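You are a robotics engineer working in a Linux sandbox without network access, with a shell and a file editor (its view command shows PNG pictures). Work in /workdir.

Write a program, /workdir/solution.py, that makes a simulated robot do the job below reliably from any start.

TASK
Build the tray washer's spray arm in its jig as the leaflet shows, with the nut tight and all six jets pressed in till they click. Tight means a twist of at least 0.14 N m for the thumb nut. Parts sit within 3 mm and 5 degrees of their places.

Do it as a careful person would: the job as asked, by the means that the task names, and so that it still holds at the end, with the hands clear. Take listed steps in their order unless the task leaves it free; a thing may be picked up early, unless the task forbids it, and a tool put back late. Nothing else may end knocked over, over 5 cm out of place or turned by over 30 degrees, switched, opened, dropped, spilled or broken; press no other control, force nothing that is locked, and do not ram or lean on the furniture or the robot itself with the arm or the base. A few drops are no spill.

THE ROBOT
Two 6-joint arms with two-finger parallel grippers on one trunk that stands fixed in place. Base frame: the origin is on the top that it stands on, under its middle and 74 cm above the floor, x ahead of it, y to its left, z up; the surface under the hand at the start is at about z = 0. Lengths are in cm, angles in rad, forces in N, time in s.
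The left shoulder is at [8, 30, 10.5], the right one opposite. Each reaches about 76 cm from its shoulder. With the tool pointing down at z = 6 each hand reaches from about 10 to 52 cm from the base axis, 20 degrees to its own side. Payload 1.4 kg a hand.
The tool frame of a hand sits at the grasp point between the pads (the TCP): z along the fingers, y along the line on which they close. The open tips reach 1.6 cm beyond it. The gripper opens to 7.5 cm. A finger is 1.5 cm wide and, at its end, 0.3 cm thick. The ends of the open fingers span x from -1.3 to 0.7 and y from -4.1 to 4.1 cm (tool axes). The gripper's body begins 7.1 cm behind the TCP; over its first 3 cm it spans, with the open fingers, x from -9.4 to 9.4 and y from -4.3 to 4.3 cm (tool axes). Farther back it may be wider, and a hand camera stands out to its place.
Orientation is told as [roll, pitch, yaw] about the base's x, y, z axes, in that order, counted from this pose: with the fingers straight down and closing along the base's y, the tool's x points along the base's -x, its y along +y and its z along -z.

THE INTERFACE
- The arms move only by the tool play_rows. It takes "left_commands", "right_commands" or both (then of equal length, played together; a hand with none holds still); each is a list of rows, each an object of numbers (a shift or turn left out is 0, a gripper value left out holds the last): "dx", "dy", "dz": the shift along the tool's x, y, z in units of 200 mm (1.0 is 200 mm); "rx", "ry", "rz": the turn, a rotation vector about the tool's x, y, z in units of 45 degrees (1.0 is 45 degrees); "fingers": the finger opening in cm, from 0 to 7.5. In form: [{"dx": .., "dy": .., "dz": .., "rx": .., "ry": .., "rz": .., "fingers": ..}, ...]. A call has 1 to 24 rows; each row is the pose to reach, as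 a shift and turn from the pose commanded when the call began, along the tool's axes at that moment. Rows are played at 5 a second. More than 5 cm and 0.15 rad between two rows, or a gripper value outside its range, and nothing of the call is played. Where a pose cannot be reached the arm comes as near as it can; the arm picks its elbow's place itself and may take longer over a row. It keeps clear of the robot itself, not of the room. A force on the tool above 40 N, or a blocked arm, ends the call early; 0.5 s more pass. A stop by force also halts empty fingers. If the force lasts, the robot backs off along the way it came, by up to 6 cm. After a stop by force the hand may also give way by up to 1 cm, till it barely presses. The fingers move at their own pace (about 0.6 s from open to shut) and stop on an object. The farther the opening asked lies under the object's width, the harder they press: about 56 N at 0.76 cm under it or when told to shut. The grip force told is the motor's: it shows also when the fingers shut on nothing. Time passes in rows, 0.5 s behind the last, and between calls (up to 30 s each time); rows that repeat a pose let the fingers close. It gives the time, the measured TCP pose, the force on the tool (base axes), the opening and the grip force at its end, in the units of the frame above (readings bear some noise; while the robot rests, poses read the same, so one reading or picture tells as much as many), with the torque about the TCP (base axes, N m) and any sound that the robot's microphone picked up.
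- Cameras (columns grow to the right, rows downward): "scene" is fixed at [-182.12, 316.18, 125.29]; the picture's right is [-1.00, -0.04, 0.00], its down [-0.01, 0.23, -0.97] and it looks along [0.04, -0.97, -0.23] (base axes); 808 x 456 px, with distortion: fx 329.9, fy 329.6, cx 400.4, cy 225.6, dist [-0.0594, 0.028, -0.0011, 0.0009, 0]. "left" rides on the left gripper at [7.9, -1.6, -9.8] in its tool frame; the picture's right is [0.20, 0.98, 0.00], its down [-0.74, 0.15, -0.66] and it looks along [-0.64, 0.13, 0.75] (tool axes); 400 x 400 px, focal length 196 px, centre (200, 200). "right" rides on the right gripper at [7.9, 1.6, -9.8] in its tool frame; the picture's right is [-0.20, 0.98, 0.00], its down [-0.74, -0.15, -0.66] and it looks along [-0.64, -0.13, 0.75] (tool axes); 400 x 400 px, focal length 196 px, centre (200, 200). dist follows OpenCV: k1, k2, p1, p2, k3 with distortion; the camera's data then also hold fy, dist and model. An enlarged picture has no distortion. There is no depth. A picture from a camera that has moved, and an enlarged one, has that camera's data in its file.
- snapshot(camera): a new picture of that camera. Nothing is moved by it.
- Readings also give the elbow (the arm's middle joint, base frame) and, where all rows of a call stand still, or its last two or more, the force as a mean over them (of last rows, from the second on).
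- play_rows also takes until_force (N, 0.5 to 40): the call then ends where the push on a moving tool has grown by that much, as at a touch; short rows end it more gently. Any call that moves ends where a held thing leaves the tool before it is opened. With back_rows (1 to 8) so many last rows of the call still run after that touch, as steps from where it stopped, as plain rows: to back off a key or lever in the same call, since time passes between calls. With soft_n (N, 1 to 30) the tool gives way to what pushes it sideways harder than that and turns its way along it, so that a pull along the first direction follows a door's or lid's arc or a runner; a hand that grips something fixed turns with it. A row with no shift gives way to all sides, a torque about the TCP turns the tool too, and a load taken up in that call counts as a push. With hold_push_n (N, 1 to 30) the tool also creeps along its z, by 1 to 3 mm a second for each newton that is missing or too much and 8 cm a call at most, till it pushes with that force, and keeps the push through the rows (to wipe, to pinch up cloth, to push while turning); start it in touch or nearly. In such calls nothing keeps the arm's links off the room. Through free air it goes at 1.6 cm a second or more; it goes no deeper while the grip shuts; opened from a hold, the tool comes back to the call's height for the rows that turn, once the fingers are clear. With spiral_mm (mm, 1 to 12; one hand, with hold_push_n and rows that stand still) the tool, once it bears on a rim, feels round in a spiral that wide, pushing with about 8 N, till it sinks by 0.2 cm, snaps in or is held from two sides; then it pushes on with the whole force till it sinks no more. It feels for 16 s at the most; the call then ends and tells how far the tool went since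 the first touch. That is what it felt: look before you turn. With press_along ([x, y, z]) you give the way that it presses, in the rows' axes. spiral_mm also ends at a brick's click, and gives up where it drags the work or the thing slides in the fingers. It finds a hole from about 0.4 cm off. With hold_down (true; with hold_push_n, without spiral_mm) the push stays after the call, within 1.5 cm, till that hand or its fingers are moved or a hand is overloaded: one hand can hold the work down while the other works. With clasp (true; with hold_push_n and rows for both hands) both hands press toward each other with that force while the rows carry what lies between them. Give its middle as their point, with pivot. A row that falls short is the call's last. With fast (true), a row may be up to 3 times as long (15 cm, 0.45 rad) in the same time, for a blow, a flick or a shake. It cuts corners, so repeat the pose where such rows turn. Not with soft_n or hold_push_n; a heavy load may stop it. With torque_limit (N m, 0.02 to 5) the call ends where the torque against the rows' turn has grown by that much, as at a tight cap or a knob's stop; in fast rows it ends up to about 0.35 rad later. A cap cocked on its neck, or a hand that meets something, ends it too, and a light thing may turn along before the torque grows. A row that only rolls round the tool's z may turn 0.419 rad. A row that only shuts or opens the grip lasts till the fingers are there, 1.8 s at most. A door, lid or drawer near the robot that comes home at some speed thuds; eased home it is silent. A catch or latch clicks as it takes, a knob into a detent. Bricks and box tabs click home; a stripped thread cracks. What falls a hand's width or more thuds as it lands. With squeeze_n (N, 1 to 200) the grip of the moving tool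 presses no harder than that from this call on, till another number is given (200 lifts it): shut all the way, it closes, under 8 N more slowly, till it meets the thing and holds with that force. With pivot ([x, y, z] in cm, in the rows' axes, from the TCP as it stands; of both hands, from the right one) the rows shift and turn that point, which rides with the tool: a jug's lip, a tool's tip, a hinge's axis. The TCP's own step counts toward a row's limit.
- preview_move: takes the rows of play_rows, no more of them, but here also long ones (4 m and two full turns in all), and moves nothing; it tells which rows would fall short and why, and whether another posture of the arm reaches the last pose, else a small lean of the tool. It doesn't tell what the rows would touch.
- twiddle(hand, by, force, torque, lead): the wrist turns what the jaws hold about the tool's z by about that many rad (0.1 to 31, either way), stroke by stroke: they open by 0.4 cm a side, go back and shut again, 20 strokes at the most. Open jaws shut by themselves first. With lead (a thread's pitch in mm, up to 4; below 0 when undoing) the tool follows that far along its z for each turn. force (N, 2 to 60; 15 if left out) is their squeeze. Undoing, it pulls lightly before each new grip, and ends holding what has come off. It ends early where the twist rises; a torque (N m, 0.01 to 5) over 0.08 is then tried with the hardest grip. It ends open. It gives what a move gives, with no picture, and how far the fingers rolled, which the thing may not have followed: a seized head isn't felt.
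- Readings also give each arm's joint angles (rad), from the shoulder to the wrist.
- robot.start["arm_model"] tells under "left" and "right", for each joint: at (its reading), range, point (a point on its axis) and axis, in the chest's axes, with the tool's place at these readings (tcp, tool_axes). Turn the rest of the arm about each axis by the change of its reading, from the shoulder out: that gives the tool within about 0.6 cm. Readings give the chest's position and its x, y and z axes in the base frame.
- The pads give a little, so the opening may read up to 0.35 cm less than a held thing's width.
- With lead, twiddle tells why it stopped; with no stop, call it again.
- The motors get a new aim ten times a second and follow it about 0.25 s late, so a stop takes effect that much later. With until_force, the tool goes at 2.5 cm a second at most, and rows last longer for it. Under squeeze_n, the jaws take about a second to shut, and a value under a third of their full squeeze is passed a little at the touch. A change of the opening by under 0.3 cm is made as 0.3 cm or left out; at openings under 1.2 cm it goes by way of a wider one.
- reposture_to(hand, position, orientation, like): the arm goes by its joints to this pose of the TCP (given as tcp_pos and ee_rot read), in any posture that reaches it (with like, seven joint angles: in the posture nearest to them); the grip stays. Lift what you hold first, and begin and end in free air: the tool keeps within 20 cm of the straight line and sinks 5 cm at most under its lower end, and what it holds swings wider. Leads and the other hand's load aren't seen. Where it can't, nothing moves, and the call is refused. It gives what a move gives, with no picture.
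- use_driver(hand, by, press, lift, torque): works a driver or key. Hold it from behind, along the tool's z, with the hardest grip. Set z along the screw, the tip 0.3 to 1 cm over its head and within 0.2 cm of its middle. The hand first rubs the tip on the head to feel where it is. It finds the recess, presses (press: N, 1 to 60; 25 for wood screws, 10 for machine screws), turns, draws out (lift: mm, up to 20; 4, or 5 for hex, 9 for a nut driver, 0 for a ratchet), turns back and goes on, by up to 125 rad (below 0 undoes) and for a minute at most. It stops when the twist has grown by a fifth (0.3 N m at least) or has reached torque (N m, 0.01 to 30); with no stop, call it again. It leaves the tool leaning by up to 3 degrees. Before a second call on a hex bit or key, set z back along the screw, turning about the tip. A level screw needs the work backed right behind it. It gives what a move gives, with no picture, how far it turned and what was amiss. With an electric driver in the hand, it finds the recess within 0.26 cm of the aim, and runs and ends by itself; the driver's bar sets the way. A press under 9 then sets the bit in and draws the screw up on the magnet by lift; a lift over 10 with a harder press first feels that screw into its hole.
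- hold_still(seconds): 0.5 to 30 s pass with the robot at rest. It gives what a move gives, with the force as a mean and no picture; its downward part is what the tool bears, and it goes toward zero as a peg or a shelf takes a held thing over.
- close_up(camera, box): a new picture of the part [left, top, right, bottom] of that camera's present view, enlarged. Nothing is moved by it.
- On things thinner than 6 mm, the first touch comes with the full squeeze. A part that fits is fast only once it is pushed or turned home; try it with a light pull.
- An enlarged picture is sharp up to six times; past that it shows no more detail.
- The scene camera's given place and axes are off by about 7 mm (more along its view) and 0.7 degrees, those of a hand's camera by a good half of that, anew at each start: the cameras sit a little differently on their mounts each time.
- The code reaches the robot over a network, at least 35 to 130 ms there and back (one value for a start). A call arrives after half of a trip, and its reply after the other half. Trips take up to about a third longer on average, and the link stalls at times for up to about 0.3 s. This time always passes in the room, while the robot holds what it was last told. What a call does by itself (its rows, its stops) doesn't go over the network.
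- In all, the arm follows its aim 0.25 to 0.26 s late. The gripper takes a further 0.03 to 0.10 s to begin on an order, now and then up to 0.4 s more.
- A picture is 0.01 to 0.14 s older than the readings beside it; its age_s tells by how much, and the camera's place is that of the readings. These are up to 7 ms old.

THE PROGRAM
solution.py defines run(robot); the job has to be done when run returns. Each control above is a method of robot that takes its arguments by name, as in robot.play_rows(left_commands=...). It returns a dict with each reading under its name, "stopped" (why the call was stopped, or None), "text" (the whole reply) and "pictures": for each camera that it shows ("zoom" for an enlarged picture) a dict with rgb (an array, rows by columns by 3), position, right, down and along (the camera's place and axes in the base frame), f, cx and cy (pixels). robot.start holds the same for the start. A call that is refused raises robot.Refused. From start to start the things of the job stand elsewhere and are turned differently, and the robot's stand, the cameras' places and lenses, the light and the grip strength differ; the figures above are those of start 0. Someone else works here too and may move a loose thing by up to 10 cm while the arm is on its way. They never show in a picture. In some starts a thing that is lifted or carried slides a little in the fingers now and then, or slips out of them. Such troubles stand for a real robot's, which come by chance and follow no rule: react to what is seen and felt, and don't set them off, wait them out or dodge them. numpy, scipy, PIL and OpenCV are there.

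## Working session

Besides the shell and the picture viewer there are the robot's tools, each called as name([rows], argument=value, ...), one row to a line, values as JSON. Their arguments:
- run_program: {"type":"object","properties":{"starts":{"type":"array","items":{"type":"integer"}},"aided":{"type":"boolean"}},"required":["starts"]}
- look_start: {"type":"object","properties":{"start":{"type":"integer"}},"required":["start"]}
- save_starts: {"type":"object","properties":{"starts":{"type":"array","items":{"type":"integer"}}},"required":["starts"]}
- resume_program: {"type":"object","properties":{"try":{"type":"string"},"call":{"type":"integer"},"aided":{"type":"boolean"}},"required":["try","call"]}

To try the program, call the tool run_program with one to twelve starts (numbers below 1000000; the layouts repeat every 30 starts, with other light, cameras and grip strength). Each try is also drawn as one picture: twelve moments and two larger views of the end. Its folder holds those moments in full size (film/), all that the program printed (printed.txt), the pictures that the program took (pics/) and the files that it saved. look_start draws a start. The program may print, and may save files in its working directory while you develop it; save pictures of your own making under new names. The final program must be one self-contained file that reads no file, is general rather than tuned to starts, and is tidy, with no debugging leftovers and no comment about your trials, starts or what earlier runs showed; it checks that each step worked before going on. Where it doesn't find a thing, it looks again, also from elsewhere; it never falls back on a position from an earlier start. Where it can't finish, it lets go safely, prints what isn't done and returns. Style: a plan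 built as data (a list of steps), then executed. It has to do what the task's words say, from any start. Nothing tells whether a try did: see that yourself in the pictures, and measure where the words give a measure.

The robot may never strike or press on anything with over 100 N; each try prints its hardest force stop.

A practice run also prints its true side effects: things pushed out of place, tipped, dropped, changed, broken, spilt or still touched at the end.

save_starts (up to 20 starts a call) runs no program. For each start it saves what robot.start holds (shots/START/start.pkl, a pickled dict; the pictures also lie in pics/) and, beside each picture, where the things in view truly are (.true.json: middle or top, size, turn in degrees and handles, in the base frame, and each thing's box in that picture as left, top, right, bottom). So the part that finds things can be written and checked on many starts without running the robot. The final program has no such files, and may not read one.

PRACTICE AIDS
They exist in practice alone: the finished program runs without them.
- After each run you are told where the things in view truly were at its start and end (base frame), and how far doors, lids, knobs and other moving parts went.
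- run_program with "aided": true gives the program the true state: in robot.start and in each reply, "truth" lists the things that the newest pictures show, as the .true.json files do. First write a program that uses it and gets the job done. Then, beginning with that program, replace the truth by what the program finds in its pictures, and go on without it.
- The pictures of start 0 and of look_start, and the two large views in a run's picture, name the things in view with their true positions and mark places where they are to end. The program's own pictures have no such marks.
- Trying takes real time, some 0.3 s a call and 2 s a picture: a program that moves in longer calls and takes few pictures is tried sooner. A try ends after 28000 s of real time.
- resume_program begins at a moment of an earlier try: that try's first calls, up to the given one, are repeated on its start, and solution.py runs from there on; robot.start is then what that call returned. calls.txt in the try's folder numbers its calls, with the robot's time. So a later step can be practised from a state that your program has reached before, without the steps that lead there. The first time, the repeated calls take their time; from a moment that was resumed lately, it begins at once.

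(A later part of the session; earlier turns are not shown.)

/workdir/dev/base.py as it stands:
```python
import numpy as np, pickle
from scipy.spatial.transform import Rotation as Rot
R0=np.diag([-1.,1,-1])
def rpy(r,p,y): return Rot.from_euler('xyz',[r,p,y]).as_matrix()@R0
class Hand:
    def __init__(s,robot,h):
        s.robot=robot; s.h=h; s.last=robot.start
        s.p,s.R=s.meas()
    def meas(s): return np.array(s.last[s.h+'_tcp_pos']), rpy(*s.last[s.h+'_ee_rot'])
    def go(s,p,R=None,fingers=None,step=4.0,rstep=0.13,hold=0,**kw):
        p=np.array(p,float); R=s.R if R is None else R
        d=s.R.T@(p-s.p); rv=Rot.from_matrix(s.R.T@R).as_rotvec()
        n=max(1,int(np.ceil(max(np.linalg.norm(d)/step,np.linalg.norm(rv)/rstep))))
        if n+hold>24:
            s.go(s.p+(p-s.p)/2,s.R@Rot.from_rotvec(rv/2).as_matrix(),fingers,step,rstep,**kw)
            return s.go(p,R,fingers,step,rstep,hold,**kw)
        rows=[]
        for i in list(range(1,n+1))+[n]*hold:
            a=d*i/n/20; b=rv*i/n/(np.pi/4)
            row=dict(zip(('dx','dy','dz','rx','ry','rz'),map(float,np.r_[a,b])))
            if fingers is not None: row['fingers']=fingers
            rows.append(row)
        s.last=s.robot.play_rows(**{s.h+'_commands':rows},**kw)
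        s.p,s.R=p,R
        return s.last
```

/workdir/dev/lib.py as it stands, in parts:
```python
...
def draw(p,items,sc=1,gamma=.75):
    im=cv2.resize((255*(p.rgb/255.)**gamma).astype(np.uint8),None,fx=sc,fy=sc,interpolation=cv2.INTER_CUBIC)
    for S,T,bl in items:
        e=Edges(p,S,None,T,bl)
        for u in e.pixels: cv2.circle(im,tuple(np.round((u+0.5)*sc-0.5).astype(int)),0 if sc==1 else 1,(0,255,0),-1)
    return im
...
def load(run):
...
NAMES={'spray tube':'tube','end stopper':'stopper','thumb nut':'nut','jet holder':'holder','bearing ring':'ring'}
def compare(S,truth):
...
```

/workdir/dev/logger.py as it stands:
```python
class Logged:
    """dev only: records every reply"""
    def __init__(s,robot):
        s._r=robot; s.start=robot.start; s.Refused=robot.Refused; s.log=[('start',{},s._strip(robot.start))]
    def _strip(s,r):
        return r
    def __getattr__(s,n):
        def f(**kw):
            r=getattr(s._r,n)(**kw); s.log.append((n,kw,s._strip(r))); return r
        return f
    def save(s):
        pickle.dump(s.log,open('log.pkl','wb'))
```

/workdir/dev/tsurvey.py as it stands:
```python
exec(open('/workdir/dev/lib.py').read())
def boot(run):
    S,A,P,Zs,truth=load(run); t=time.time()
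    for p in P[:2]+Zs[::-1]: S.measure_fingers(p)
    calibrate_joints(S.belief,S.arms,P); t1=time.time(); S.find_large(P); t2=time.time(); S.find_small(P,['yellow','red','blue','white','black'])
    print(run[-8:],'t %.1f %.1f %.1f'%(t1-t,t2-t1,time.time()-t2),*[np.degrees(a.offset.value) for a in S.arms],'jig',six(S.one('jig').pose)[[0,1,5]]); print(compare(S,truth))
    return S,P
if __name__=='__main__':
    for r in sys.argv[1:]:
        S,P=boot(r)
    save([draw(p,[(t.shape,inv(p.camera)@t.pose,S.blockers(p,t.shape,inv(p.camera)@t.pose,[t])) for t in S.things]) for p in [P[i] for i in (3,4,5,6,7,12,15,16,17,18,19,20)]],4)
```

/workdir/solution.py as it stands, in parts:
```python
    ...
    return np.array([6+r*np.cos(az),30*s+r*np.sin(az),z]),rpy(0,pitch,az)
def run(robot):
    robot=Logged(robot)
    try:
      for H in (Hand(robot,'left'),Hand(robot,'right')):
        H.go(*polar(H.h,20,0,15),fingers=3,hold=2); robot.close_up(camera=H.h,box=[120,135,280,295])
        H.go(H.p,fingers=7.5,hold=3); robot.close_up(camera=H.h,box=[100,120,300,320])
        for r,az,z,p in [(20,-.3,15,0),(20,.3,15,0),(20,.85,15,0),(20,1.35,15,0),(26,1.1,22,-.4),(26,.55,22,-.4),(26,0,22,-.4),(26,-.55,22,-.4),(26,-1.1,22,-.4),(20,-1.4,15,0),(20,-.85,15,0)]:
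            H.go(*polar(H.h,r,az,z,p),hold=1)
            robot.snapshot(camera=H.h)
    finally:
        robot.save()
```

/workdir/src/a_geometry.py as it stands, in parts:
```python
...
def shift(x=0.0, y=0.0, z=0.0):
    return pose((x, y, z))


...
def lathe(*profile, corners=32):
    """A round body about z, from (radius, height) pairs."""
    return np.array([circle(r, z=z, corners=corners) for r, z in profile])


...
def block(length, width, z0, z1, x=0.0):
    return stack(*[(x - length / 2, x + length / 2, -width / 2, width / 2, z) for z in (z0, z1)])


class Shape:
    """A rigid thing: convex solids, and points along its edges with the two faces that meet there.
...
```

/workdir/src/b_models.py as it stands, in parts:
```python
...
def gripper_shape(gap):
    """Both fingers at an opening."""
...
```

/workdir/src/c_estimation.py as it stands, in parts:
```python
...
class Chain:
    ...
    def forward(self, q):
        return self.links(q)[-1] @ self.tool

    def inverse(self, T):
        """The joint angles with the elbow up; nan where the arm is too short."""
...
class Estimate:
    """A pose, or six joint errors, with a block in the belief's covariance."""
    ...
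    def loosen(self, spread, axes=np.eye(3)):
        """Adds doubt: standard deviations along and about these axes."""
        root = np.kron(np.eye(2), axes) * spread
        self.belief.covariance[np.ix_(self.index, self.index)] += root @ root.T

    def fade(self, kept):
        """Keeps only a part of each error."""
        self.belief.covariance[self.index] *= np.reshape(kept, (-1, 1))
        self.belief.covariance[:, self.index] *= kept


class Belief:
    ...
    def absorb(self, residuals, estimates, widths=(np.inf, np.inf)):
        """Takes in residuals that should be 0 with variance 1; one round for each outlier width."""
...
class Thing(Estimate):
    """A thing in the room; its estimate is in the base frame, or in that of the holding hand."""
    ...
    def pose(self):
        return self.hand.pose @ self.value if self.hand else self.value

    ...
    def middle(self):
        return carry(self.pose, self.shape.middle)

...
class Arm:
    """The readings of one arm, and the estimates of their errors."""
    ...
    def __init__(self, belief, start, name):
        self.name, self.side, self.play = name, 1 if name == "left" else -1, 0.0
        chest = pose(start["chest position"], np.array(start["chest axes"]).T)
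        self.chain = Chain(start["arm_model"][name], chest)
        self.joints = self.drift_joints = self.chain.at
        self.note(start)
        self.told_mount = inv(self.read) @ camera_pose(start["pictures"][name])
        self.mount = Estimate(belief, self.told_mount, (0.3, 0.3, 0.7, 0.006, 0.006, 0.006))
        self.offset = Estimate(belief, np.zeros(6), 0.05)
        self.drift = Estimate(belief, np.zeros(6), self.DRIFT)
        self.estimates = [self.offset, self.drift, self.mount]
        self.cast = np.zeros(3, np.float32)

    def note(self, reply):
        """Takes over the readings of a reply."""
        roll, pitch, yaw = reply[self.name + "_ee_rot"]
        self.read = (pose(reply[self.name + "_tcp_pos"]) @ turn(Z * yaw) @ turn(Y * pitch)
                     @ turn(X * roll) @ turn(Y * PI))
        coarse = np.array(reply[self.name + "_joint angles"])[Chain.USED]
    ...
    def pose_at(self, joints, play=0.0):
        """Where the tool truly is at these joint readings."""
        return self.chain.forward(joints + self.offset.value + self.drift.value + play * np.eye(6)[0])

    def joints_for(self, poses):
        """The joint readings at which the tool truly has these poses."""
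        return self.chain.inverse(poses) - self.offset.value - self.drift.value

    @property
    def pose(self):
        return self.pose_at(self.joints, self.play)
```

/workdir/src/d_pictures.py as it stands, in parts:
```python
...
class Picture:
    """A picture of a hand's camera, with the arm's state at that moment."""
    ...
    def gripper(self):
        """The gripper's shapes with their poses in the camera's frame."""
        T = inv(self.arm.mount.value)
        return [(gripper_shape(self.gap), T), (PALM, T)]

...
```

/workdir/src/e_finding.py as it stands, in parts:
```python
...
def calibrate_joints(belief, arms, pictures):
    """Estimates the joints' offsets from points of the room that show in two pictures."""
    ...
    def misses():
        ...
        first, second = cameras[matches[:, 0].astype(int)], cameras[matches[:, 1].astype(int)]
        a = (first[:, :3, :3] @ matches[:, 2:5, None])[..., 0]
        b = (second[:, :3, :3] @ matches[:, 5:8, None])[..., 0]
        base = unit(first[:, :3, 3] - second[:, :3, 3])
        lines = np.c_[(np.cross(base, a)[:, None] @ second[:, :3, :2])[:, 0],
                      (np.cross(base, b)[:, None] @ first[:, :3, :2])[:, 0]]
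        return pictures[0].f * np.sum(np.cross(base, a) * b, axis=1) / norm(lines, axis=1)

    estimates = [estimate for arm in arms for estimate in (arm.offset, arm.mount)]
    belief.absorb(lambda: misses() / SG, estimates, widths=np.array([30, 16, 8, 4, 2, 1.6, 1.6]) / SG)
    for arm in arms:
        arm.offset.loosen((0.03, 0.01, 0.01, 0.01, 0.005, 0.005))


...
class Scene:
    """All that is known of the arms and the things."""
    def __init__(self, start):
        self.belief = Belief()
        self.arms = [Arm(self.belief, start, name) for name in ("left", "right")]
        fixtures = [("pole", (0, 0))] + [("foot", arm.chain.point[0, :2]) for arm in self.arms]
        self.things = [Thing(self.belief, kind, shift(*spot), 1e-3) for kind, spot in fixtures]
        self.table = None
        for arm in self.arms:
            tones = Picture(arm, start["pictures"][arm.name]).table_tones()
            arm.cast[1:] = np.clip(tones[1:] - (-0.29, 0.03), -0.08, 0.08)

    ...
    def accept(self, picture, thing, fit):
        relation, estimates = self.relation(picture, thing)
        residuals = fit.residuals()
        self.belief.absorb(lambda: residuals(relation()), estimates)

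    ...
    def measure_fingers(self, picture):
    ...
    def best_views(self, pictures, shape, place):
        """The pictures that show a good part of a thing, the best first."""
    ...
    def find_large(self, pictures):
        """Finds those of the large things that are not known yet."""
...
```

View /tmp/m.png

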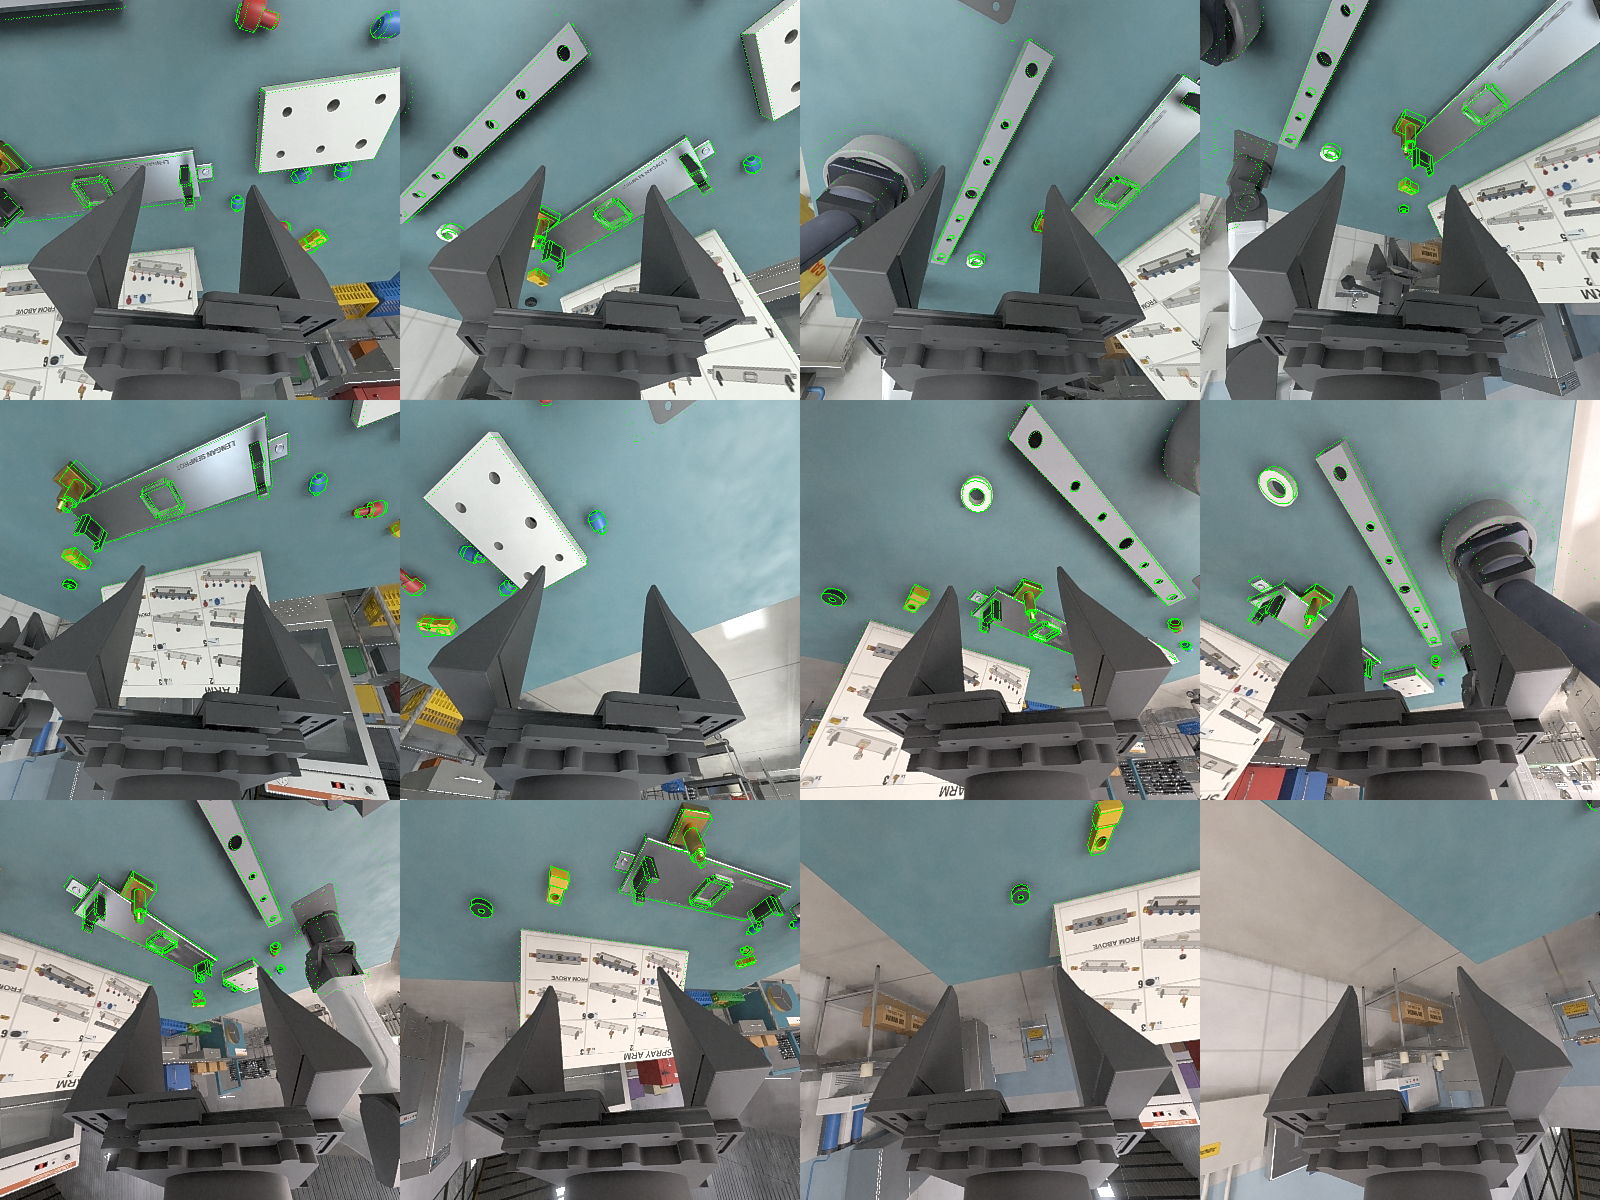

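```bash
cd /workdir && cat > /tmp/t5.py <<'EOF'
exec(open('/workdir/dev/lib.py').read())
SG=8
_i=Arm.__init__
def init(s,b,st,n):
    _i(s,b,st,n); s.stand=Estimate(b,np.eye(4),(2,2,1,.02,.02,1e-4)); s.estimates.append(s.stand)
    s.tool=Estimate(b,np.eye(4),(1,1,1,.03,.03,.03)); s.estimates.append(s.tool)
Arm.__init__=init
_p=Arm.pose_at
Arm.pose_at=lambda s,j,p=0.: shift(6,30*s.side)@s.stand.value@shift(-6,-30*s.side)@_p(s,j,p)@s.tool.value
for run in sys.argv[1:]:
    S,A,P,Zs,truth=load('runs/'+run)
    for p in P[:2]+(Zs[::-1] if '011' in run else []): S.measure_fingers(p)
    calibrate_joints(S.belief,S.arms,P[:2]+P[2:14]+P[-24:-12] if len(P)>30 else P); S.find_large(P)
    for t in truth:
        k=NAMES.get(t['name'])
        if k in('tube','holder'):
            th=S.one(k); S.belief.absorb(lambda:(th.middle[:2]-t['centre'][:2])/.04,[th])
    st=[]
    for p in P:
        for k in('jig','tube','holder'):
            th=S.one(k)
            if S.best_views([p],th.shape,th.pose):
                f=S.fit(p,th)
                if f.quality>.6: S.accept(p,th,f); st.append(f.strain)
    print(run,len(st),np.percentile(st,[50,90]),compare(S,[t for t in truth if t['name'] in('spray tube','jet holder','leaflet')]))
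    sd=lambda e:np.sqrt(np.diag(S.belief.covariance)[e.index]); K=[1,1,1,57,57,57]
    for a in S.arms: print('  ',np.degrees(a.offset.value).round(1),'stand',(six(a.stand.value)*K).round(1),'tool',(six(a.tool.value)*K).round(1),'| sd',np.degrees(sd(a.offset)).round(1),(sd(a.stand)*K).round(1)[:5],(sd(a.tool)*K).round(1))
EOF
OMP_NUM_THREADS=1 python3 /tmp/t5.py 006_start0 006_start5 > /tmp/o1 & OMP_NUM_THREADS=1 python3 /tmp/t5.py 011_start0 011_start4 011_start5 011_start1 >/tmp/o2; wait; cat /tmp/o1 /tmp/o2
```

```text
006_start0 63 [1.64 8.69] tube -0.0,-0.1,0.0/-0; hold 0.0,0.1,0.0/0; leaf -0.0,-0.2,0.5/0
   [ 0.9  1.5 -0.3  2.2  2.5 -0.5] stand [ 1.1 -0.3 -0.5 -0.3 -1.7 -0. ] tool [-0.  -0.  -0.1 -0.  -0.2  0.5] | sd [0.1 0.1 0.4 0.4 0.1 0.6] [0.1 0.1 0.1 0.1 0.1] [0.  0.1 0.1 0.2 0.2 0.6]
   [ 0.   1.4 -1.7 -6.3 -0.8  1.4] stand [-3.1 -1.   0.1 -0.6 -1.2  0. ] tool [-0.  -0.3  0.2  0.2 -0.   0.4] | sd [0.2 0.3 0.7 0.6 0.2 0.5] [0.1 0.1 0.2 0.2 0.2] [0.1 0.1 0.2 0.2 0.2 0.5]
006_start5 103 [1.47 7.04] tube -0.0,-0.0,0.0/0; hold 0.0,0.0,0.0/-0; leaf -0.4,-0.1,0.6/-0
   [-0.3  0.6 -0.2 -1.5 -2.6 -2.4] stand [-0.6  0.3 -0.2  0.1 -0.8 -0. ] tool [ 0.   0.  -0.   0.1 -0.   0.2] | sd [0.1 0.2 0.4 0.3 0.1 0.5] [0.1 0.1 0.1 0.1 0.1] [0.  0.  0.1 0.1 0.2 0.5]
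   [ 0.5  0.1 -1.   0.4  1.8 -0.2] stand [-0.2  0.2 -0.6 -0.2 -1.2  0. ] tool [-0.1 -0.2  0.1 -0.2  0.1  0. ] | sd [0.2 0.2 0.5 0.4 0.1 0.5] [0.1 0.1 0.2 0.1 0.2] [0.  0.  0.1 0.2 0.2 0.5]
011_start0 29 [ 2.47 14.24] tube -0.0,-0.1,0.0/-0; hold 0.0,0.2,-0.0/0; leaf -0.0,-0.3,0.5/1
   [ 1.4  0.5 -1.6  2.5  2.9 -0.1] stand [ 1.1 -0.  -1.  -0.3 -1.5 -0. ] tool [ 0.4 -0.   0.2  0.5  1.5  0.5] | sd [0.2 0.3 1.3 1.3 0.5 0.7] [0.  0.1 0.2 0.1 0.1] [0.3 0.1 0.4 0.5 0.8 0.7]
   [ 0.7 -0.9 -1.9 -3.9 -1.3  0.9] stand [-3.  -0.8 -0.1 -0.5 -0.8  0. ] tool [-0.8 -0.5  1.3  1.1  0.   1.4] | sd [0.3 0.6 1.5 1.4 0.6 0.7] [0.1 0.1 0.2 0.2 0.2] [0.4 0.2 0.5 0.6 0.9 0.7]
011_start4 24 [1.91 5.96] tube 0.0,-0.1,0.0/-0; leaf -0.1,0.2,0.6/0; hold -0.0,0.1,0.0/-0
   [-0.5 -0.   1.1  2.2 -0.8  0.8] stand [ 1.6  0.3 -0.7  0.8 -0.8 -0. ] tool [ 0.1 -0.  -0.8 -0.4  0.7 -1.2] | sd [0.3 0.6 1.6 1.6 0.6 0.9] [0.1 0.1 0.3 0.3 0.2] [0.4 0.2 0.5 0.6 1.  0.9]
   [ 0.3  0.5 -1.1 -4.3  1.4 -2.8] stand [-2.7  0.5 -0.3  0.1 -1.2 -0. ] tool [-0.8 -0.1  0.5 -0.2 -0.6 -0.3] | sd [0.2 0.3 1.4 1.4 0.5 0.7] [0.1 0.1 0.2 0.1 0.1] [0.4 0.2 0.4 0.5 0.9 0.7]
011_start5 31 [1.23 3.73] tube -0.0,-0.0,0.0/0; hold 0.0,0.0,0.0/-0; leaf -0.4,-0.0,0.4/-0
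   [-0.7  0.5 -1.2 -0.6 -2.7 -2.4] stand [-0.6  0.3 -0.4  0.4 -0.3 -0. ] tool [ 0.1 -0.1 -0.   0.2 -0.3  0.5] | sd [0.2 0.3 1.3 1.3 0.5 0.7] [0.1 0.1 0.2 0.1 0.1] [0.3 0.1 0.4 0.5 0.8 0.7]
   [ 0.3 -0.1 -0.9  0.5  1.6 -0.9] stand [-0.2  0.4 -0.5  0.  -1.   0. ] tool [-0.2 -0.2  0.3  0.1  0.2  0.5] | sd [0.2 0.4 1.3 1.2 0.5 0.7] [0.1 0.1 0.2 0.1 0.1] [0.4 0.1 0.4 0.5 0.8 0.7]
011_start1 29 [1.9  7.76] tube 0.0,-0.1,0.0/0; hold -0.0,0.1,0.0/-0; leaf -0.1,0.2,0.4/0
   [ 0.1  0.4  0.3  0.4 -0.1  6.2] stand [ 0.5  0.6 -0.5 -0.4 -0.7  0. ] tool [-0.1  0.  -0.3 -1.4  0.2 -2.1] | sd [0.3 0.5 1.5 1.5 0.5 0.6] [0.1 0.1 0.3 0.2 0.2] [0.4 0.2 0.5 0.5 0.9 0.6]
   [ 0.3 -1.7  3.1 -2.4 -0.1  0.2] stand [ 0.1 -0.   0.7 -0.3 -0.7 -0. ] tool [-0.5 -0.1  0.1 -0.4  1.6  0.1] | sd [0.2 0.3 1.2 1.2 0.4 0.6] [0.1 0.1 0.2 0.1 0.1] [0.3 0.1 0.4 0.4 0.8 0.6]
```

```bash
cd /workdir
python3 - <<'EOF'
s=open('src/c_estimation.py').read()
s=s.replace('''        self.offset = Estimate(belief, np.zeros(6), 0.05)
''','''        self.offset = Estimate(belief, np.zeros(6), (0.012, 0.018, 0.018, 0.055, 0.055, 0.055))
        self.foot = pose(self.chain.point[0])
        self.stand = Estimate(belief, self.foot, (3, 3, 1.5, 0.01, 0.02, 1e-4))
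''')
s=s.replace('''        self.estimates = [self.offset, self.drift, self.mount]
''','''        self.estimates = [self.stand, self.offset, self.drift, self.mount]
''')
s=s.replace('''        self.cast = np.zeros(3, np.float32)
''','''        self.cast = np.zeros(3, np.float32)
        self.anchor(belief)

    def anchor(self, belief):
        """Uses that the fingertips lie within some millimetres of where they are read."""
        belief.absorb(lambda: (self.pose - self.read)[:3, 3] / 0.5, self.estimates)
''')
s=s.replace('''        return self.chain.forward(joints + self.offset.value + self.drift.value + play * np.eye(6)[0])
''','''        joints = joints + self.offset.value + self.drift.value + play * np.eye(6)[0]
        return self.stand.value @ inv(self.foot) @ self.chain.forward(joints)
''')
s=s.replace('''        return self.chain.inverse(poses) - self.offset.value - self.drift.value
''','''        joints = self.chain.inverse(self.foot @ inv(self.stand.value) @ poses)
        return joints - self.offset.value - self.drift.value
''')
open('src/c_estimation.py','w').write(s)
s=open('src/e_finding.py').read()
s=s.replace("for estimate in (arm.offset, arm.mount)]","for estimate in (arm.stand, arm.offset, arm.mount)]")
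s=s.replace("belief.absorb(lambda: misses() / SG, estimates, widths=np.array([30, 16, 8, 4, 2, 1.6, 1.6]) / SG)","belief.absorb(lambda: misses() / 8, estimates, widths=(4, 2, 1, 0.5, 0.25, 0.2, 0.2))")
s=s.replace("arm.offset.loosen((0.03, 0.01, 0.01, 0.01, 0.005, 0.005))","arm.offset.loosen(0.008)")
s=s.replace('''        fixtures = [("pole", (0, 0))] + [("foot", arm.chain.point[0, :2]) for arm in self.arms]
        self.things = [Thing(self.belief, kind, shift(*spot), 1e-3) for kind, spot in fixtures]
''','''        self.things = [Thing(self.belief, "pole", np.eye(4), 1e-3)]
        self.things += [Thing(self.belief, "foot", shift(*arm.foot[:2, 3]), 1e-3)
                        for arm in self.arms]
''')
open('src/e_finding.py','w').write(s)
EOF
export OMP_NUM_THREADS=1; python3 dev/tsurvey.py runs/011_start{1,2,3,5} > /tmp/o1 & sleep 3; python3 dev/tsurvey.py runs/011_start{4,6,7,0} >/tmp/o2; wait; cat /tmp/o1 /tmp/o2
```

```text
1_start1 t 2.2 4.0 2.2 [ 0.1   0.57 -0.51  1.17  1.17  8.41] [-0.09  1.22 -0.45 -0.17 -0.43 -0.15] jig [ 27.38 -16.1    1.57]
axle -0.1,-0.2,0.0/2; tube -0.2,-0.2,0.0/0; stop -1.5,-0.0,-0.1/4; blue -0.2,-0.1,-0.1/-4; hold -0.2,-0.1,0.0/0; leaf -0.2,0.0,0.3/0; blue -0.3,-0.1,-0.1/-1; stop -0.3,0.2,-0.1/2; blue -0.3,-0.2,-0.1/2; blue -0.4,-0.0,-0.1/1; red  -0.3,-0.2,0.0/-178; ring -0.3,-0.1,0.0; red  -0.4,-0.2,0.0/-177; nut 0.1,-0.3,0.0
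1_start2 t 2.4 4.6 2.3 [ 0.87  0.13 -1.29  2.62  0.8  -3.86] [-0.51  0.32 -0.34  2.2  -1.45 -1.45] jig [32.31  3.88  1.56]
ring -0.4,0.2,0.0; tube -0.3,-0.1,0.0/-0; stop -0.4,0.0,-0.1/5; blue -0.1,-0.0,-0.1/-6; blue 0.0,-0.1,-0.1/4; blue 0.1,0.0,-0.1/-6; hold 0.1,0.0,-0.0/-1; leaf -0.3,-0.4,0.3/-0; red  0.3,0.6,0.0/178; red  -0.2,0.1,0.0/-177; nut -0.0,0.0,0.0; blue -0.4,-0.2,0.0/-98; axle -0.4,-0.1,0.0/1; stop -0.1,0.2,-0.1/4
1_start3 t 2.4 4.8 2.4 [-0.29  1.36 -0.87  3.07 -1.09  1.1 ] [ 0.28  0.67 -0.25  0.09  1.12 -3.24] jig [36.33 11.75  0.78]
tube -0.3,0.1,0.0/0; stop 0.5,-0.0,-0.1/177; blue -0.1,0.1,-0.1/0; blue -0.0,0.0,-0.1/-53; blue -0.2,-0.0,-0.1/-6; blue 0.8,-0.0,-0.1/169; red  0.0,0.4,0.0/177; hold 0.3,0.3,0.0/-0; leaf -0.5,0.1,0.5/0; nut -0.3,-0.1,0.0; axle -0.2,0.1,0.0/0; ring -0.3,-0.1,0.0; red  -0.3,-0.1,0.0/169; stop -0.4,0.1,-0.1/5
1_start5 t 2.9 5.0 2.6 [-0.44  0.1  -0.67 -1.04 -2.87 -2.73] [ 0.05  0.42 -0.8  -0.02  1.72 -0.66] jig [32.33 -5.8   1.57]
axle -0.1,-0.0,0.0/-2; tube -0.2,0.1,0.0/0; stop -0.9,-0.0,-0.1/-3; blue -0.1,0.3,-0.1/3; red  -0.1,0.2,0.0/-175; hold -0.1,0.2,-0.0/-0; leaf -0.5,0.1,0.4/-0; blue -0.2,0.3,-0.1/-6; blue -0.1,0.1,-0.1/-1; nut -0.4,-0.0,0.0; blue -0.2,0.2,-0.1/-5; ring -0.2,-0.2,0.0; stop -0.2,0.0,-0.1/-5; red  -0.1,-0.2,-0.3/77
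1_start4 t 2.4 3.9 2.0 [-0.5   0.68 -1.17  4.63 -0.45  1.62] [-0.03  1.39 -0.84 -6.37  1.19 -3.28] jig [ 32.33 -21.03   1.57]
axle -0.4,-0.1,0.0/-3; ring -0.3,-0.2,0.0; tube -0.3,-0.2,0.0/-0; stop -0.3,0.0,-0.1/-6; stop -0.4,-0.0,-0.1/6; blue -0.1,0.3,-0.1/-1; blue -0.1,0.1,-0.1/3; blue -0.3,0.0,-0.1/-176; blue -0.1,-0.0,-0.1/-1; red  -0.3,-0.0,0.0/179; red  -0.2,0.0,-0.0/180; leaf -0.4,0.0,0.5/0; hold -0.1,0.1,0.0/-1; nut -0.4,0.1,0.0
1_start6 t 2.5 4.3 2.1 [-0.08  0.68 -0.64  0.76 -0.45 -2.27] [-0.09 -0.16 -0.61 -2.17 -2.45  0.99] jig [ 32.35 -10.83   1.58]
ring 0.0,-0.1,0.0; tube -0.2,-0.0,0.0/1; stop -0.5,0.1,-0.1/2; nut 0.0,0.1,0.0; blue -0.3,0.1,0.0/87; red  -0.2,0.3,0.0/169; red  -0.4,-0.0,0.0/-177; hold -0.2,0.0,0.0/0; leaf -0.4,0.4,0.3/-0; blue -0.3,0.0,-0.1/-2; blue -0.1,0.0,-0.1/7; blue -0.2,0.1,-0.1/91; axle 0.6,0.4,0.0/18; stop -0.0,-0.1,-0.1/1
1_start7 t 2.6 4.9 2.4 [-0.16  0.59 -0.78 -0.38  0.15 -2.39] [-0.04 -0.15 -0.04 -3.27 -1.66 -2.78] jig [32.47 -5.98  1.58]
ring 0.1,-0.3,0.0; tube -0.2,-0.1,0.0/1; stop -0.2,-0.1,-0.1/-5; stop 0.4,-0.2,-0.1/8; nut -0.0,-0.3,0.0; blue -0.1,0.1,-0.1/5; blue 0.1,0.1,-0.1/102; blue -0.3,0.2,-0.1/2; blue -0.1,-0.0,-0.1/-6; red  -0.1,0.0,0.0/-180; red  -0.2,0.2,0.0/171; hold -0.2,-0.0,0.0/0; leaf -0.2,0.2,0.5/-0; axle 0.2,-0.1,0.0/-1
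1_start0 t 2.5 4.8 2.4 [ 0.14  1.35 -1.38  2.96  2.17 -1.09] [ 0.94  0.72 -0.27 -7.14 -0.43  1.81] jig [32.26  8.8   1.58]
tube -0.2,-0.3,0.0/1; stop -0.7,0.3,-0.1/3; stop 0.0,-0.1,-0.1/6; nut 0.3,-0.1,0.0; blue -0.6,-0.0,-0.1/-1; blue -0.9,-0.1,-0.1/-2; blue -0.9,-0.0,-0.1/-4; red  -0.6,-0.1,0.0/175; hold -0.6,0.1,0.0/1; leaf -0.4,0.0,0.4/1; blue -0.7,-0.2,-0.1/-6; red  -0.8,-0.2,0.0/-173; axle -0.3,-0.4,0.0/8; ring -0.1,-0.5,0.0
```

run_program(starts=[8,9,10,11,12,13,14], aided=true)

```text
start 8: the program ran to its end; ended at 45 s after 52 calls; force stops 0; side effects: none; picture: runs/012_start8/film.png
truly, at the start (base frame, cm): brass axle middle [9.7, 4.9, 3.4], turned 171.0 degrees; spray tube middle [16.2, 15.5, 1.3], turned -88.0 degrees; end stopper middle [34.9, -15.1, 1.0], turned 110.0 degrees; thumb nut middle [41.0, -8.6, 0.8], turned 154.0 degrees; blue jet middle [34.0, 18.0, 2.2], turned 22.0 degrees; blue jet middle [45.2, 13.6, 1.0], turned -71.0 degrees; red jet middle [37.7, 25.0, 1.1], turned 137.0 degrees; jet holder middle [27.5, 40.0, 1.2], turned -90.0 degrees; leaflet middle [59.9, 13.1, 13.3], turned -89.0 degrees
truly, at the end (base frame, cm): brass axle middle [9.7, 4.9, 3.4], turned 171.0 degrees; spray tube middle [16.2, 15.5, 1.3], turned -88.0 degrees; end stopper middle [18.0, 44.8, 1.0], turned 104.0 degrees; end stopper middle [34.9, -15.1, 1.0], turned 110.0 degrees; blue jet middle [31.5, 52.0, 1.0], turned 15.0 degrees; jet holder middle [27.5, 40.0, 1.2], turned -90.0 degrees

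start 9: the program ran to its end; ended at 47 s after 52 calls; force stops 0; side effects: none; picture: runs/012_start9/film.png
truly, at the start (base frame, cm): brass axle middle [10.4, -1.4, 3.4], turned 81.0 degrees; bearing ring middle [48.9, -15.5, 0.6], turned -132.0 degrees; spray tube middle [20.2, 17.0, 1.3], turned -96.0 degrees; end stopper middle [43.2, 42.6, 1.0], turned -128.0 degrees; end stopper middle [17.1, -10.2, 1.0], turned 130.0 degrees; thumb nut middle [9.7, 12.7, 0.8], turned -84.0 degrees; blue jet middle [41.1, 26.6, 1.0], turned -94.0 degrees; blue jet middle [41.7, 54.9, 1.0], turned -56.0 degrees; blue jet middle [16.4, 49.2, 1.0], turned 82.0 degrees; red jet middle [41.5, 49.8, 1.1], turned 16.0 degrees; red jet middle [30.7, 63.7, 1.1], turned -72.0 degrees; leaflet middle [57.7, 14.3, 13.3], turned -102.0 degrees; jet holder middle [26.0, 49.5, 1.2], turned -94.0 degrees
truly, at the end (base frame, cm): brass axle middle [10.4, -1.4, 3.4], turned 81.0 degrees; bearing ring middle [48.9, -15.5, 0.6], turned -132.0 degrees; spray tube middle [20.2, 17.0, 1.3], turned -96.0 degrees; end stopper middle [43.2, 42.6, 1.0], turned -128.0 degrees; end stopper middle [17.1, -10.2, 1.0], turned 130.0 degrees; thumb nut middle [9.7, 12.7, 0.8], turned -84.0 degrees; blue jet middle [19.3, 43.4, 1.0], turned -120.0 degrees; blue jet middle [41.1, 26.6, 1.0], turned -94.0 degrees; blue jet middle [41.7, 54.9, 1.0], turned -56.0 degrees; blue jet middle [16.4, 49.2, 1.0], turned 82.0 degrees; red jet middle [41.5, 49.8, 1.1], turned 16.0 degrees; red jet middle [30.7, 63.7, 1.1], turned -72.0 degrees; jet holder middle [26.0, 49.5, 1.2], turned -94.0 degrees

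start 10: the program ran to its end; ended at 47 s after 52 calls; force stops 0; side effects: none; picture: runs/012_start10/film.png
truly, at the start (base frame, cm): brass axle middle [41.0, -43.3, 3.4], turned 73.0 degrees; bearing ring middle [20.8, -35.2, 0.6], turned 174.0 degrees; spray tube middle [18.2, -11.6, 1.3], turned -90.0 degrees; end stopper middle [37.0, 0.5, 1.0], turned 108.0 degrees; thumb nut middle [36.8, -21.4, 0.8], turned -9.0 degrees; blue jet middle [21.0, -11.0, 0.9], turned -96.0 degrees; blue jet middle [18.0, 11.4, 0.9], turned 94.0 degrees; blue jet middle [36.7, 20.3, 1.0], turned 135.0 degrees; blue jet middle [20.8, 10.1, 1.3], turned -70.0 degrees; red jet middle [36.7, -7.0, 1.1], turned -1.0 degrees; red jet middle [35.8, 8.7, 1.1], turned 11.0 degrees; jet holder middle [22.5, 20.0, 1.2], turned -90.0 degrees; leaflet middle [53.2, -10.6, 13.3], turned -87.0 degrees
truly, at the end (base frame, cm): brass axle middle [41.0, -43.3, 3.4], turned 73.0 degrees; bearing ring middle [20.8, -35.2, 0.6], turned 174.0 degrees; spray tube middle [18.2, -11.6, 1.3], turned -90.0 degrees; end stopper middle [37.0, 0.5, 1.0], turned 108.0 degrees; end stopper middle [23.5, -44.4, 1.0], turned 111.0 degrees; thumb nut middle [36.8, -21.4, 0.8], turned -9.0 degrees; blue jet middle [21.0, -11.0, 0.9], turned -96.0 degrees; blue jet middle [18.0, 11.4, 0.9], turned 94.0 degrees; blue jet middle [36.7, 20.3, 1.0], turned 135.0 degrees; blue jet middle [20.8, 10.1, 1.3], turned -70.0 degrees; red jet middle [36.7, -7.0, 1.1], turned -1.0 degrees; red jet middle [35.8, 8.7, 1.1], turned 11.0 degrees; jet holder middle [22.5, 20.0, 1.2], turned -90.0 degrees

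start 11: the program ran to its end; ended at 49 s after 52 calls; force stops 0; side effects: none; picture: runs/012_start11/film.png
truly, at the start (base frame, cm): brass axle middle [13.5, -2.2, 3.4], turned 137.0 degrees; bearing ring middle [20.1, 10.2, 0.6], turned -131.0 degrees; spray tube middle [22.4, 26.0, 1.3], turned 31.0 degrees; end stopper middle [65.0, 49.4, 1.0], turned 93.0 degrees; end stopper middle [33.4, -24.2, 1.0], turned 27.0 degrees; thumb nut middle [33.6, 0.7, 0.8], turned -96.0 degrees; blue jet middle [68.1, 28.0, 1.0], turned 27.0 degrees; blue jet middle [51.8, 21.1, 0.9], turned -75.0 degrees; blue jet middle [48.0, 46.3, 1.0], turned -30.0 degrees; blue jet middle [33.7, 0.6, 2.5], turned -100.0 degrees; red jet middle [45.8, 9.0, 1.1], turned 117.0 degrees; red jet middle [65.4, 35.4, 1.1], turned 176.0 degrees; jet holder middle [54.8, 37.1, 1.2], turned -135.0 degrees; leaflet middle [63.9, 0.1, 13.3], turned -141.0 degrees
truly, at the end (base frame, cm): brass axle middle [13.5, -2.2, 3.4], turned 137.0 degrees; bearing ring middle [20.1, 10.2, 0.6], turned -131.0 degrees; spray tube middle [22.4, 26.0, 1.3], turned 31.0 degrees; end stopper middle [65.0, 49.4, 1.0], turned 93.0 degrees; end stopper middle [33.4, -24.2, 1.0], turned 27.0 degrees; thumb nut middle [33.6, 0.7, 0.8], turned -96.0 degrees; blue jet middle [68.1, 28.0, 1.0], turned 27.0 degrees; blue jet middle [51.8, 21.1, 0.9], turned -75.0 degrees; blue jet middle [48.0, 46.3, 1.0], turned -30.0 degrees; blue jet middle [33.7, 0.6, 2.5], turned -100.0 degrees; red jet middle [45.8, 9.0, 1.1], turned 117.0 degrees; red jet middle [65.4, 35.4, 1.1], turned 176.0 degrees; jet holder middle [54.8, 37.1, 1.2], turned -135.0 degrees

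start 12: the program ran to its end; ended at 44 s after 52 calls; force stops 0; side effects: none; picture: runs/012_start12/film.png
truly, at the start (base frame, cm): brass axle middle [29.8, -32.8, 3.4], turned 147.0 degrees; bearing ring middle [43.4, -28.2, 0.6], turned 62.0 degrees; spray tube middle [22.6, 4.5, 1.3], turned -90.0 degrees; blue jet middle [35.0, 22.7, 0.9], turned -82.0 degrees; red jet middle [47.7, 38.1, 1.1], turned 79.0 degrees; jet holder middle [32.3, 31.0, 1.2], turned -82.0 degrees; leaflet middle [60.3, -5.0, 13.3], turned -98.0 degrees
truly, at the end (base frame, cm): brass axle middle [29.8, -32.8, 3.4], turned 147.0 degrees; bearing ring middle [43.4, -28.2, 0.6], turned 62.0 degrees; spray tube middle [22.6, 4.5, 1.3], turned -90.0 degrees; red jet middle [47.7, 38.1, 1.1], turned 79.0 degrees; jet holder middle [32.3, 31.0, 1.2], turned -82.0 degrees

start 13: the program ran to its end; ended at 50 s after 52 calls; force stops 0; side effects: none; picture: runs/012_start13/film.png
truly, at the start (base frame, cm): brass axle middle [34.1, -35.5, 3.4], turned -12.0 degrees; bearing ring middle [26.1, -39.8, 0.6], turned -85.0 degrees; spray tube middle [18.6, -8.2, 1.3], turned -93.0 degrees; thumb nut middle [45.0, -41.7, 0.8], turned 24.0 degrees; blue jet middle [39.0, 14.7, 1.0], turned -110.0 degrees; blue jet middle [46.1, 18.3, 1.0], turned 40.0 degrees; red jet middle [38.7, 9.3, 1.1], turned 179.0 degrees; red jet middle [45.6, 27.1, 1.1], turned -110.0 degrees; jet holder middle [27.5, 20.0, 1.2], turned -90.0 degrees; leaflet middle [59.0, -11.3, 13.3], turned -91.0 degrees
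truly, at the end (base frame, cm): brass axle middle [34.1, -35.5, 3.4], turned -12.0 degrees; bearing ring middle [26.1, -39.8, 0.6], turned -85.0 degrees; spray tube middle [18.6, -8.2, 1.3], turned -93.0 degrees; end stopper middle [34.4, -53.2, 1.0], turned -6.0 degrees; thumb nut middle [45.0, -41.7, 0.8], turned 24.0 degrees; jet holder middle [27.5, 20.0, 1.2], turned -90.0 degrees

start 14: the program ran to its end; ended at 46 s after 52 calls; force stops 0; side effects: none; picture: runs/012_start14/film.png
truly, at the start (base frame, cm): bearing ring middle [46.8, -33.3, 0.6], turned 6.0 degrees; spray tube middle [15.4, -20.2, 1.3], turned 88.0 degrees; end stopper middle [36.6, -42.7, 1.0], turned -62.0 degrees; thumb nut middle [40.0, -13.5, 0.8], turned -169.0 degrees; blue jet middle [42.6, 22.2, 1.0], turned 70.0 degrees; blue jet middle [36.8, 21.7, 1.0], turned 10.0 degrees; jet holder middle [27.5, 20.0, 1.2], turned -90.0 degrees; leaflet middle [56.5, -3.7, 13.3], turned -80.0 degrees
truly, at the end (base frame, cm): brass axle middle [24.9, -36.9, 3.4], turned -23.0 degrees; bearing ring middle [46.8, -33.3, 0.6], turned 6.0 degrees; spray tube middle [15.4, -20.2, 1.3], turned 88.0 degrees; end stopper middle [36.6, -42.7, 1.0], turned -62.0 degrees; thumb nut middle [40.0, -13.5, 0.8], turned -169.0 degrees; jet holder middle [27.5, 20.0, 1.2], turned -90.0 degrees
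```

```bash
cd /workdir && export OMP_NUM_THREADS=1; python3 dev/tsurvey.py runs/012_start{8,9,12,13} > /tmp/o1 & sleep 3; python3 dev/tsurvey.py runs/012_start{14,11,10} >/tmp/o2; wait; cat /tmp/o1 /tmp/o2 | cut -c1-520
```

```text
2_start8 t 2.6 5.1 2.7 [ 0.01  0.79 -0.98  4.57  0.77 -1.09] [-0.18  1.03 -0.23 -0.82 -0.36 -1.66] jig [32.33  8.92  1.58]
axle -0.5,-0.2,0.0/-6; tube -0.4,0.0,0.0/0; stop 0.1,-0.8,-0.1/-5; nut 0.0,-0.1,0.0; blue -0.4,0.0,-0.1/-7; blue -0.3,0.1,-0.1/-4; red  -0.4,0.0,0.0/178; hold -0.3,0.2,0.0/0; leaf -0.4,-0.0,0.4/-0; stop -0.4,0.0,-0.1/1; blue -0.3,0.1,-0.1/0; red  -0.5,0.1,0.0/-86; blue -0.5,0.0,-0.1/2; ring 0.1,-0.3,0.0
2_start9 t 3.1 4.8 2.8 [-0.41 -0.09 -0.54 -1.37 -1.83 -1.48] [-0.41  0.1  -0.4   3.54 -0.02 -1.31] jig [32.27 18.98  1.57]
axle -0.3,-0.1,0.0/-6; ring -0.3,0.0,0.0; tube -0.2,0.1,0.0/-1; stop 0.1,0.3,-0.1/-7; stop -0.4,-0.1,-0.1/5; nut -0.2,0.2,0.0; blue -0.2,0.0,-0.1/4; blue -0.1,0.2,-0.1/-4; blue -0.3,0.1,-0.1/8; red  -0.0,0.3,-0.0/179; red  -0.2,0.0,0.0/177; leaf -0.5,-0.1,0.4/0; hold -0.1,0.3,0.0/0; blue -0.3,0.2,-0.1/0
_start12 t 2.8 5.0 2.6 [ 0.11  0.05 -0.44 -3.14 -1.21  1.69] [-0.43  0.84 -1.31  4.59 -1.86 -0.41] jig [32.25 -1.01  1.57]
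axle -0.8,-0.0,0.0/3; ring -0.5,0.0,0.0; tube -0.2,0.1,0.0/-0; blue -0.2,0.1,0.0/82; red  0.0,0.3,0.0/176; hold 0.1,0.0,-0.0/-1; leaf -0.6,-0.1,0.3/-0; blue -0.3,0.0,-0.1/6; red  -0.4,0.0,0.0/-176; stop -0.0,-0.0,-0.1/3; stop 0.1,-0.3,-0.1/2; nut -0.5,0.0,0.0; blue -0.5,0.2,-0.1/2; blue -0.2,0.1,-0.1/4
_start13 t 2.8 5.0 2.7 [-0.16  1.07 -0.48  3.03  0.19 -1.73] [-0.15  1.05 -1.04  0.59 -0.27 -2.38] jig [ 32.22 -10.84   1.57]
axle -0.4,-0.0,0.0/-3; ring -0.2,0.1,0.0; tube -0.3,0.0,0.0/-0; nut -0.0,-0.2,0.0; blue -0.5,0.1,-0.1/5; blue -0.5,0.1,-0.1/5; red  -0.4,0.1,0.0/-179; red  -0.5,0.2,0.0/-175; hold -0.3,0.1,-0.0/0; leaf -0.6,0.4,0.4/-0; blue -0.5,0.2,-0.1/1; blue -0.3,0.3,-0.1/7; stop 0.0,0.1,-0.1/-172; stop -0.0,-0.2,-0.1/-174
_start14 t 3.3 4.9 2.6 [ 0.05  0.29 -0.6  -2.21  0.14 -2.2 ] [-0.81  0.16 -0.59  4.15 -2.76 -5.03] jig [ 32.32 -11.1    1.57]
ring -0.3,-0.3,0.0; tube -0.2,-0.1,0.0/-0; stop -0.3,-0.4,-0.1/2; nut -0.3,-0.1,0.0; blue -0.2,-0.1,-0.1/5; blue -0.2,-0.2,-0.1/5; hold -0.2,-0.2,0.0/0; leaf -0.4,-0.2,0.4/0; stop -0.3,-0.2,-0.1/7; blue -0.4,-0.1,-0.1/3; red  -0.2,-0.1,0.0/-178; red  -0.4,-0.5,0.0/-174; axle -0.3,-0.2,0.0/-7; blue -0.3,-0.4,-0.1/-8
_start11 t 2.9 5.0 3.6 [-0.08  1.63 -1.17  0.95  2.28 -0.48] [ 0.66  0.98  0.2   1.4   1.4  -3.12] jig [36.23 11.82  0.79]
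axle -0.3,-0.1,0.0/-2; ring -0.1,-0.2,0.0; tube -0.5,0.1,0.0/0; stop 0.8,1.3,-0.1/147; stop -0.2,0.1,-0.1/3; MISSING nut [33.6, 0.7, 0.8]; blue 0.1,0.8,-0.1/168; blue 0.0,0.1,0.0/-105; blue -0.5,0.7,-0.1/-30; blue 0.8,-1.0,-1.6/-95; red  -0.2,0.2,0.0/-177; red  0.5,0.6,0.0/4; hold -0.5,0.3,0.0/1; leaf -0.4,0.2,0.3/0
_start10 t 2.8 4.9 2.5 [ 0.16  0.53 -1.03  1.15  0.14  3.62] [-0.03  0.57 -0.27 -1.8  -0.35 -2.35] jig [ 27.46 -11.07   1.57]
axle 0.1,-0.2,0.0/2; ring 0.0,-0.1,0.0; tube -0.1,-0.1,0.0/-0; stop -0.0,-0.2,-0.1/-3; nut 0.0,-0.0,0.0; blue -0.2,-0.1,0.0/96; blue -0.1,-0.0,0.0/-94; blue -0.2,-0.1,-0.1/0; blue 0.2,-0.1,-0.4/-110; red  0.0,0.1,0.0/-179; red  0.0,-0.1,0.0/169; hold -0.1,-0.1,0.0/0; leaf -0.2,0.1,0.5/0; stop 0.2,-0.2,-0.1/-6
```

```bash
cd /workdir && cat > /tmp/body.py <<'EOF'
def run(robot):
    L,R=Hand(robot,'left'),Hand(robot,'right')
    # right gripper in front of left camera
    R.go([28,-6,16],rpy(0,-.25,1.0),fingers=3,hold=2)
    L.go([22,20,20],rpy(0,-.55,-1.15),hold=2)
    robot.snapshot(camera='left')
    for yaw in (0,-1.2,1.4):
        R.go([28,-6,16],rpy(0,-.25,1.0)@Rot.from_rotvec([0,0,yaw]).as_matrix(),hold=2)
        r=robot.close_up(camera='left',box=[110,110,290,290])
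EOF
cat dev/base.py dev/logger.py /tmp/body.py | sed 's/^def run(robot):/def run(robot):\n    robot=Logged(robot)/' > solution.py; cat >> solution.py <<'EOF'
    robot.save()
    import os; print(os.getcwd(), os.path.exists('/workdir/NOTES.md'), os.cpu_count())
EOF
```

```text
(no output)
```

run_program(starts=[5])

```text
start 5: the program ran to its end; ended at 15 s after 9 calls; force stops 0; side effects: none; picture: runs/013_start5/film.png
truly, at the start (base frame, cm): brass axle middle [37.3, -28.2, 3.4], turned 92.0 degrees; spray tube middle [20.9, -7.3, 1.3], turned -93.0 degrees; end stopper middle [41.4, -17.0, 1.0], turned 18.0 degrees; blue jet middle [45.0, 28.5, 1.0], turned 132.0 degrees; red jet middle [39.8, 27.3, 1.1], turned -110.0 degrees; jet holder middle [27.5, 25.0, 1.2], turned -90.0 degrees; leaflet middle [58.7, -6.5, 13.3], turned -99.0 degrees
truly, at the end (base frame, cm): brass axle middle [37.3, -28.2, 3.4], turned 92.0 degrees; bearing ring middle [12.8, -23.3, 0.6], turned 61.0 degrees; spray tube middle [20.9, -7.3, 1.3], turned -93.0 degrees; end stopper middle [8.8, 2.0, 1.0], turned -130.0 degrees; end stopper middle [41.4, -17.0, 1.0], turned 18.0 degrees; thumb nut middle [39.3, -2.2, 0.8], turned -153.0 degrees; blue jet middle [16.0, 7.4, 1.0], turned -85.0 degrees; blue jet middle [25.7, 15.4, 1.0], turned 1.0 degrees; red jet middle [38.0, 5.8, 1.4], turned -32.0 degrees; red jet middle [39.8, 27.3, 1.1], turned -110.0 degrees; jet holder middle [27.5, 25.0, 1.2], turned -90.0 degrees; leaflet middle [58.7, -6.5, 13.3], turned -99.0 degrees
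/workdir/runs/013_start5 True 2
```

```bash
cd /workdir && cat > /tmp/t6.py <<'EOF'
exec(open('/workdir/dev/lib.py').read())
log=pickle.load(open('runs/013_start5/log.pkl','rb')); S=Scene(log[0][2]); L,R=S.arms
for a in S.arms: S.measure_fingers(Picture(a,log[0][2]['pictures'][a.name]))
L.offset.value=np.radians([-0.44,0.1,-0.67,-1.04,-2.87,-2.73]); R.offset.value=np.radians([0.05,0.42,-0.8,-0.02,1.72,-0.66])
for a in S.arms: a.offset.fade(np.zeros(6)); a.anchor(S.belief)
ims=[]
for n,kw,r in log:
    if 'left_tcp_pos' in r: L.note(r); R.note(r)
    if n=='close_up':
        p=Picture(L,r['pictures']['zoom']); T=inv(p.camera)@R.pose
        F=Fit(p,gripper_shape(3.),None,T,np.diag([.7,.7,.7,.02,.02,.02])**2,p.gripper()); T=F.pose; print(F.quality)
        ims.append(draw(p,[(gripper_shape(3.),T,[]),(PALM,T,[]),(Shape([block(3,3,-2.5,.5)],step=.3),T@R.mount.value,[]),(Shape([lathe((4,-11),(4,-17),corners=12)+[-4.4,0,0]],step=.5),T,[])],2,.55))
save(ims,3,size=600)
EOF
python3 /tmp/t6.py
```

```text
0.721831162987224
0.7827088780453935
0.7989112580658327
```

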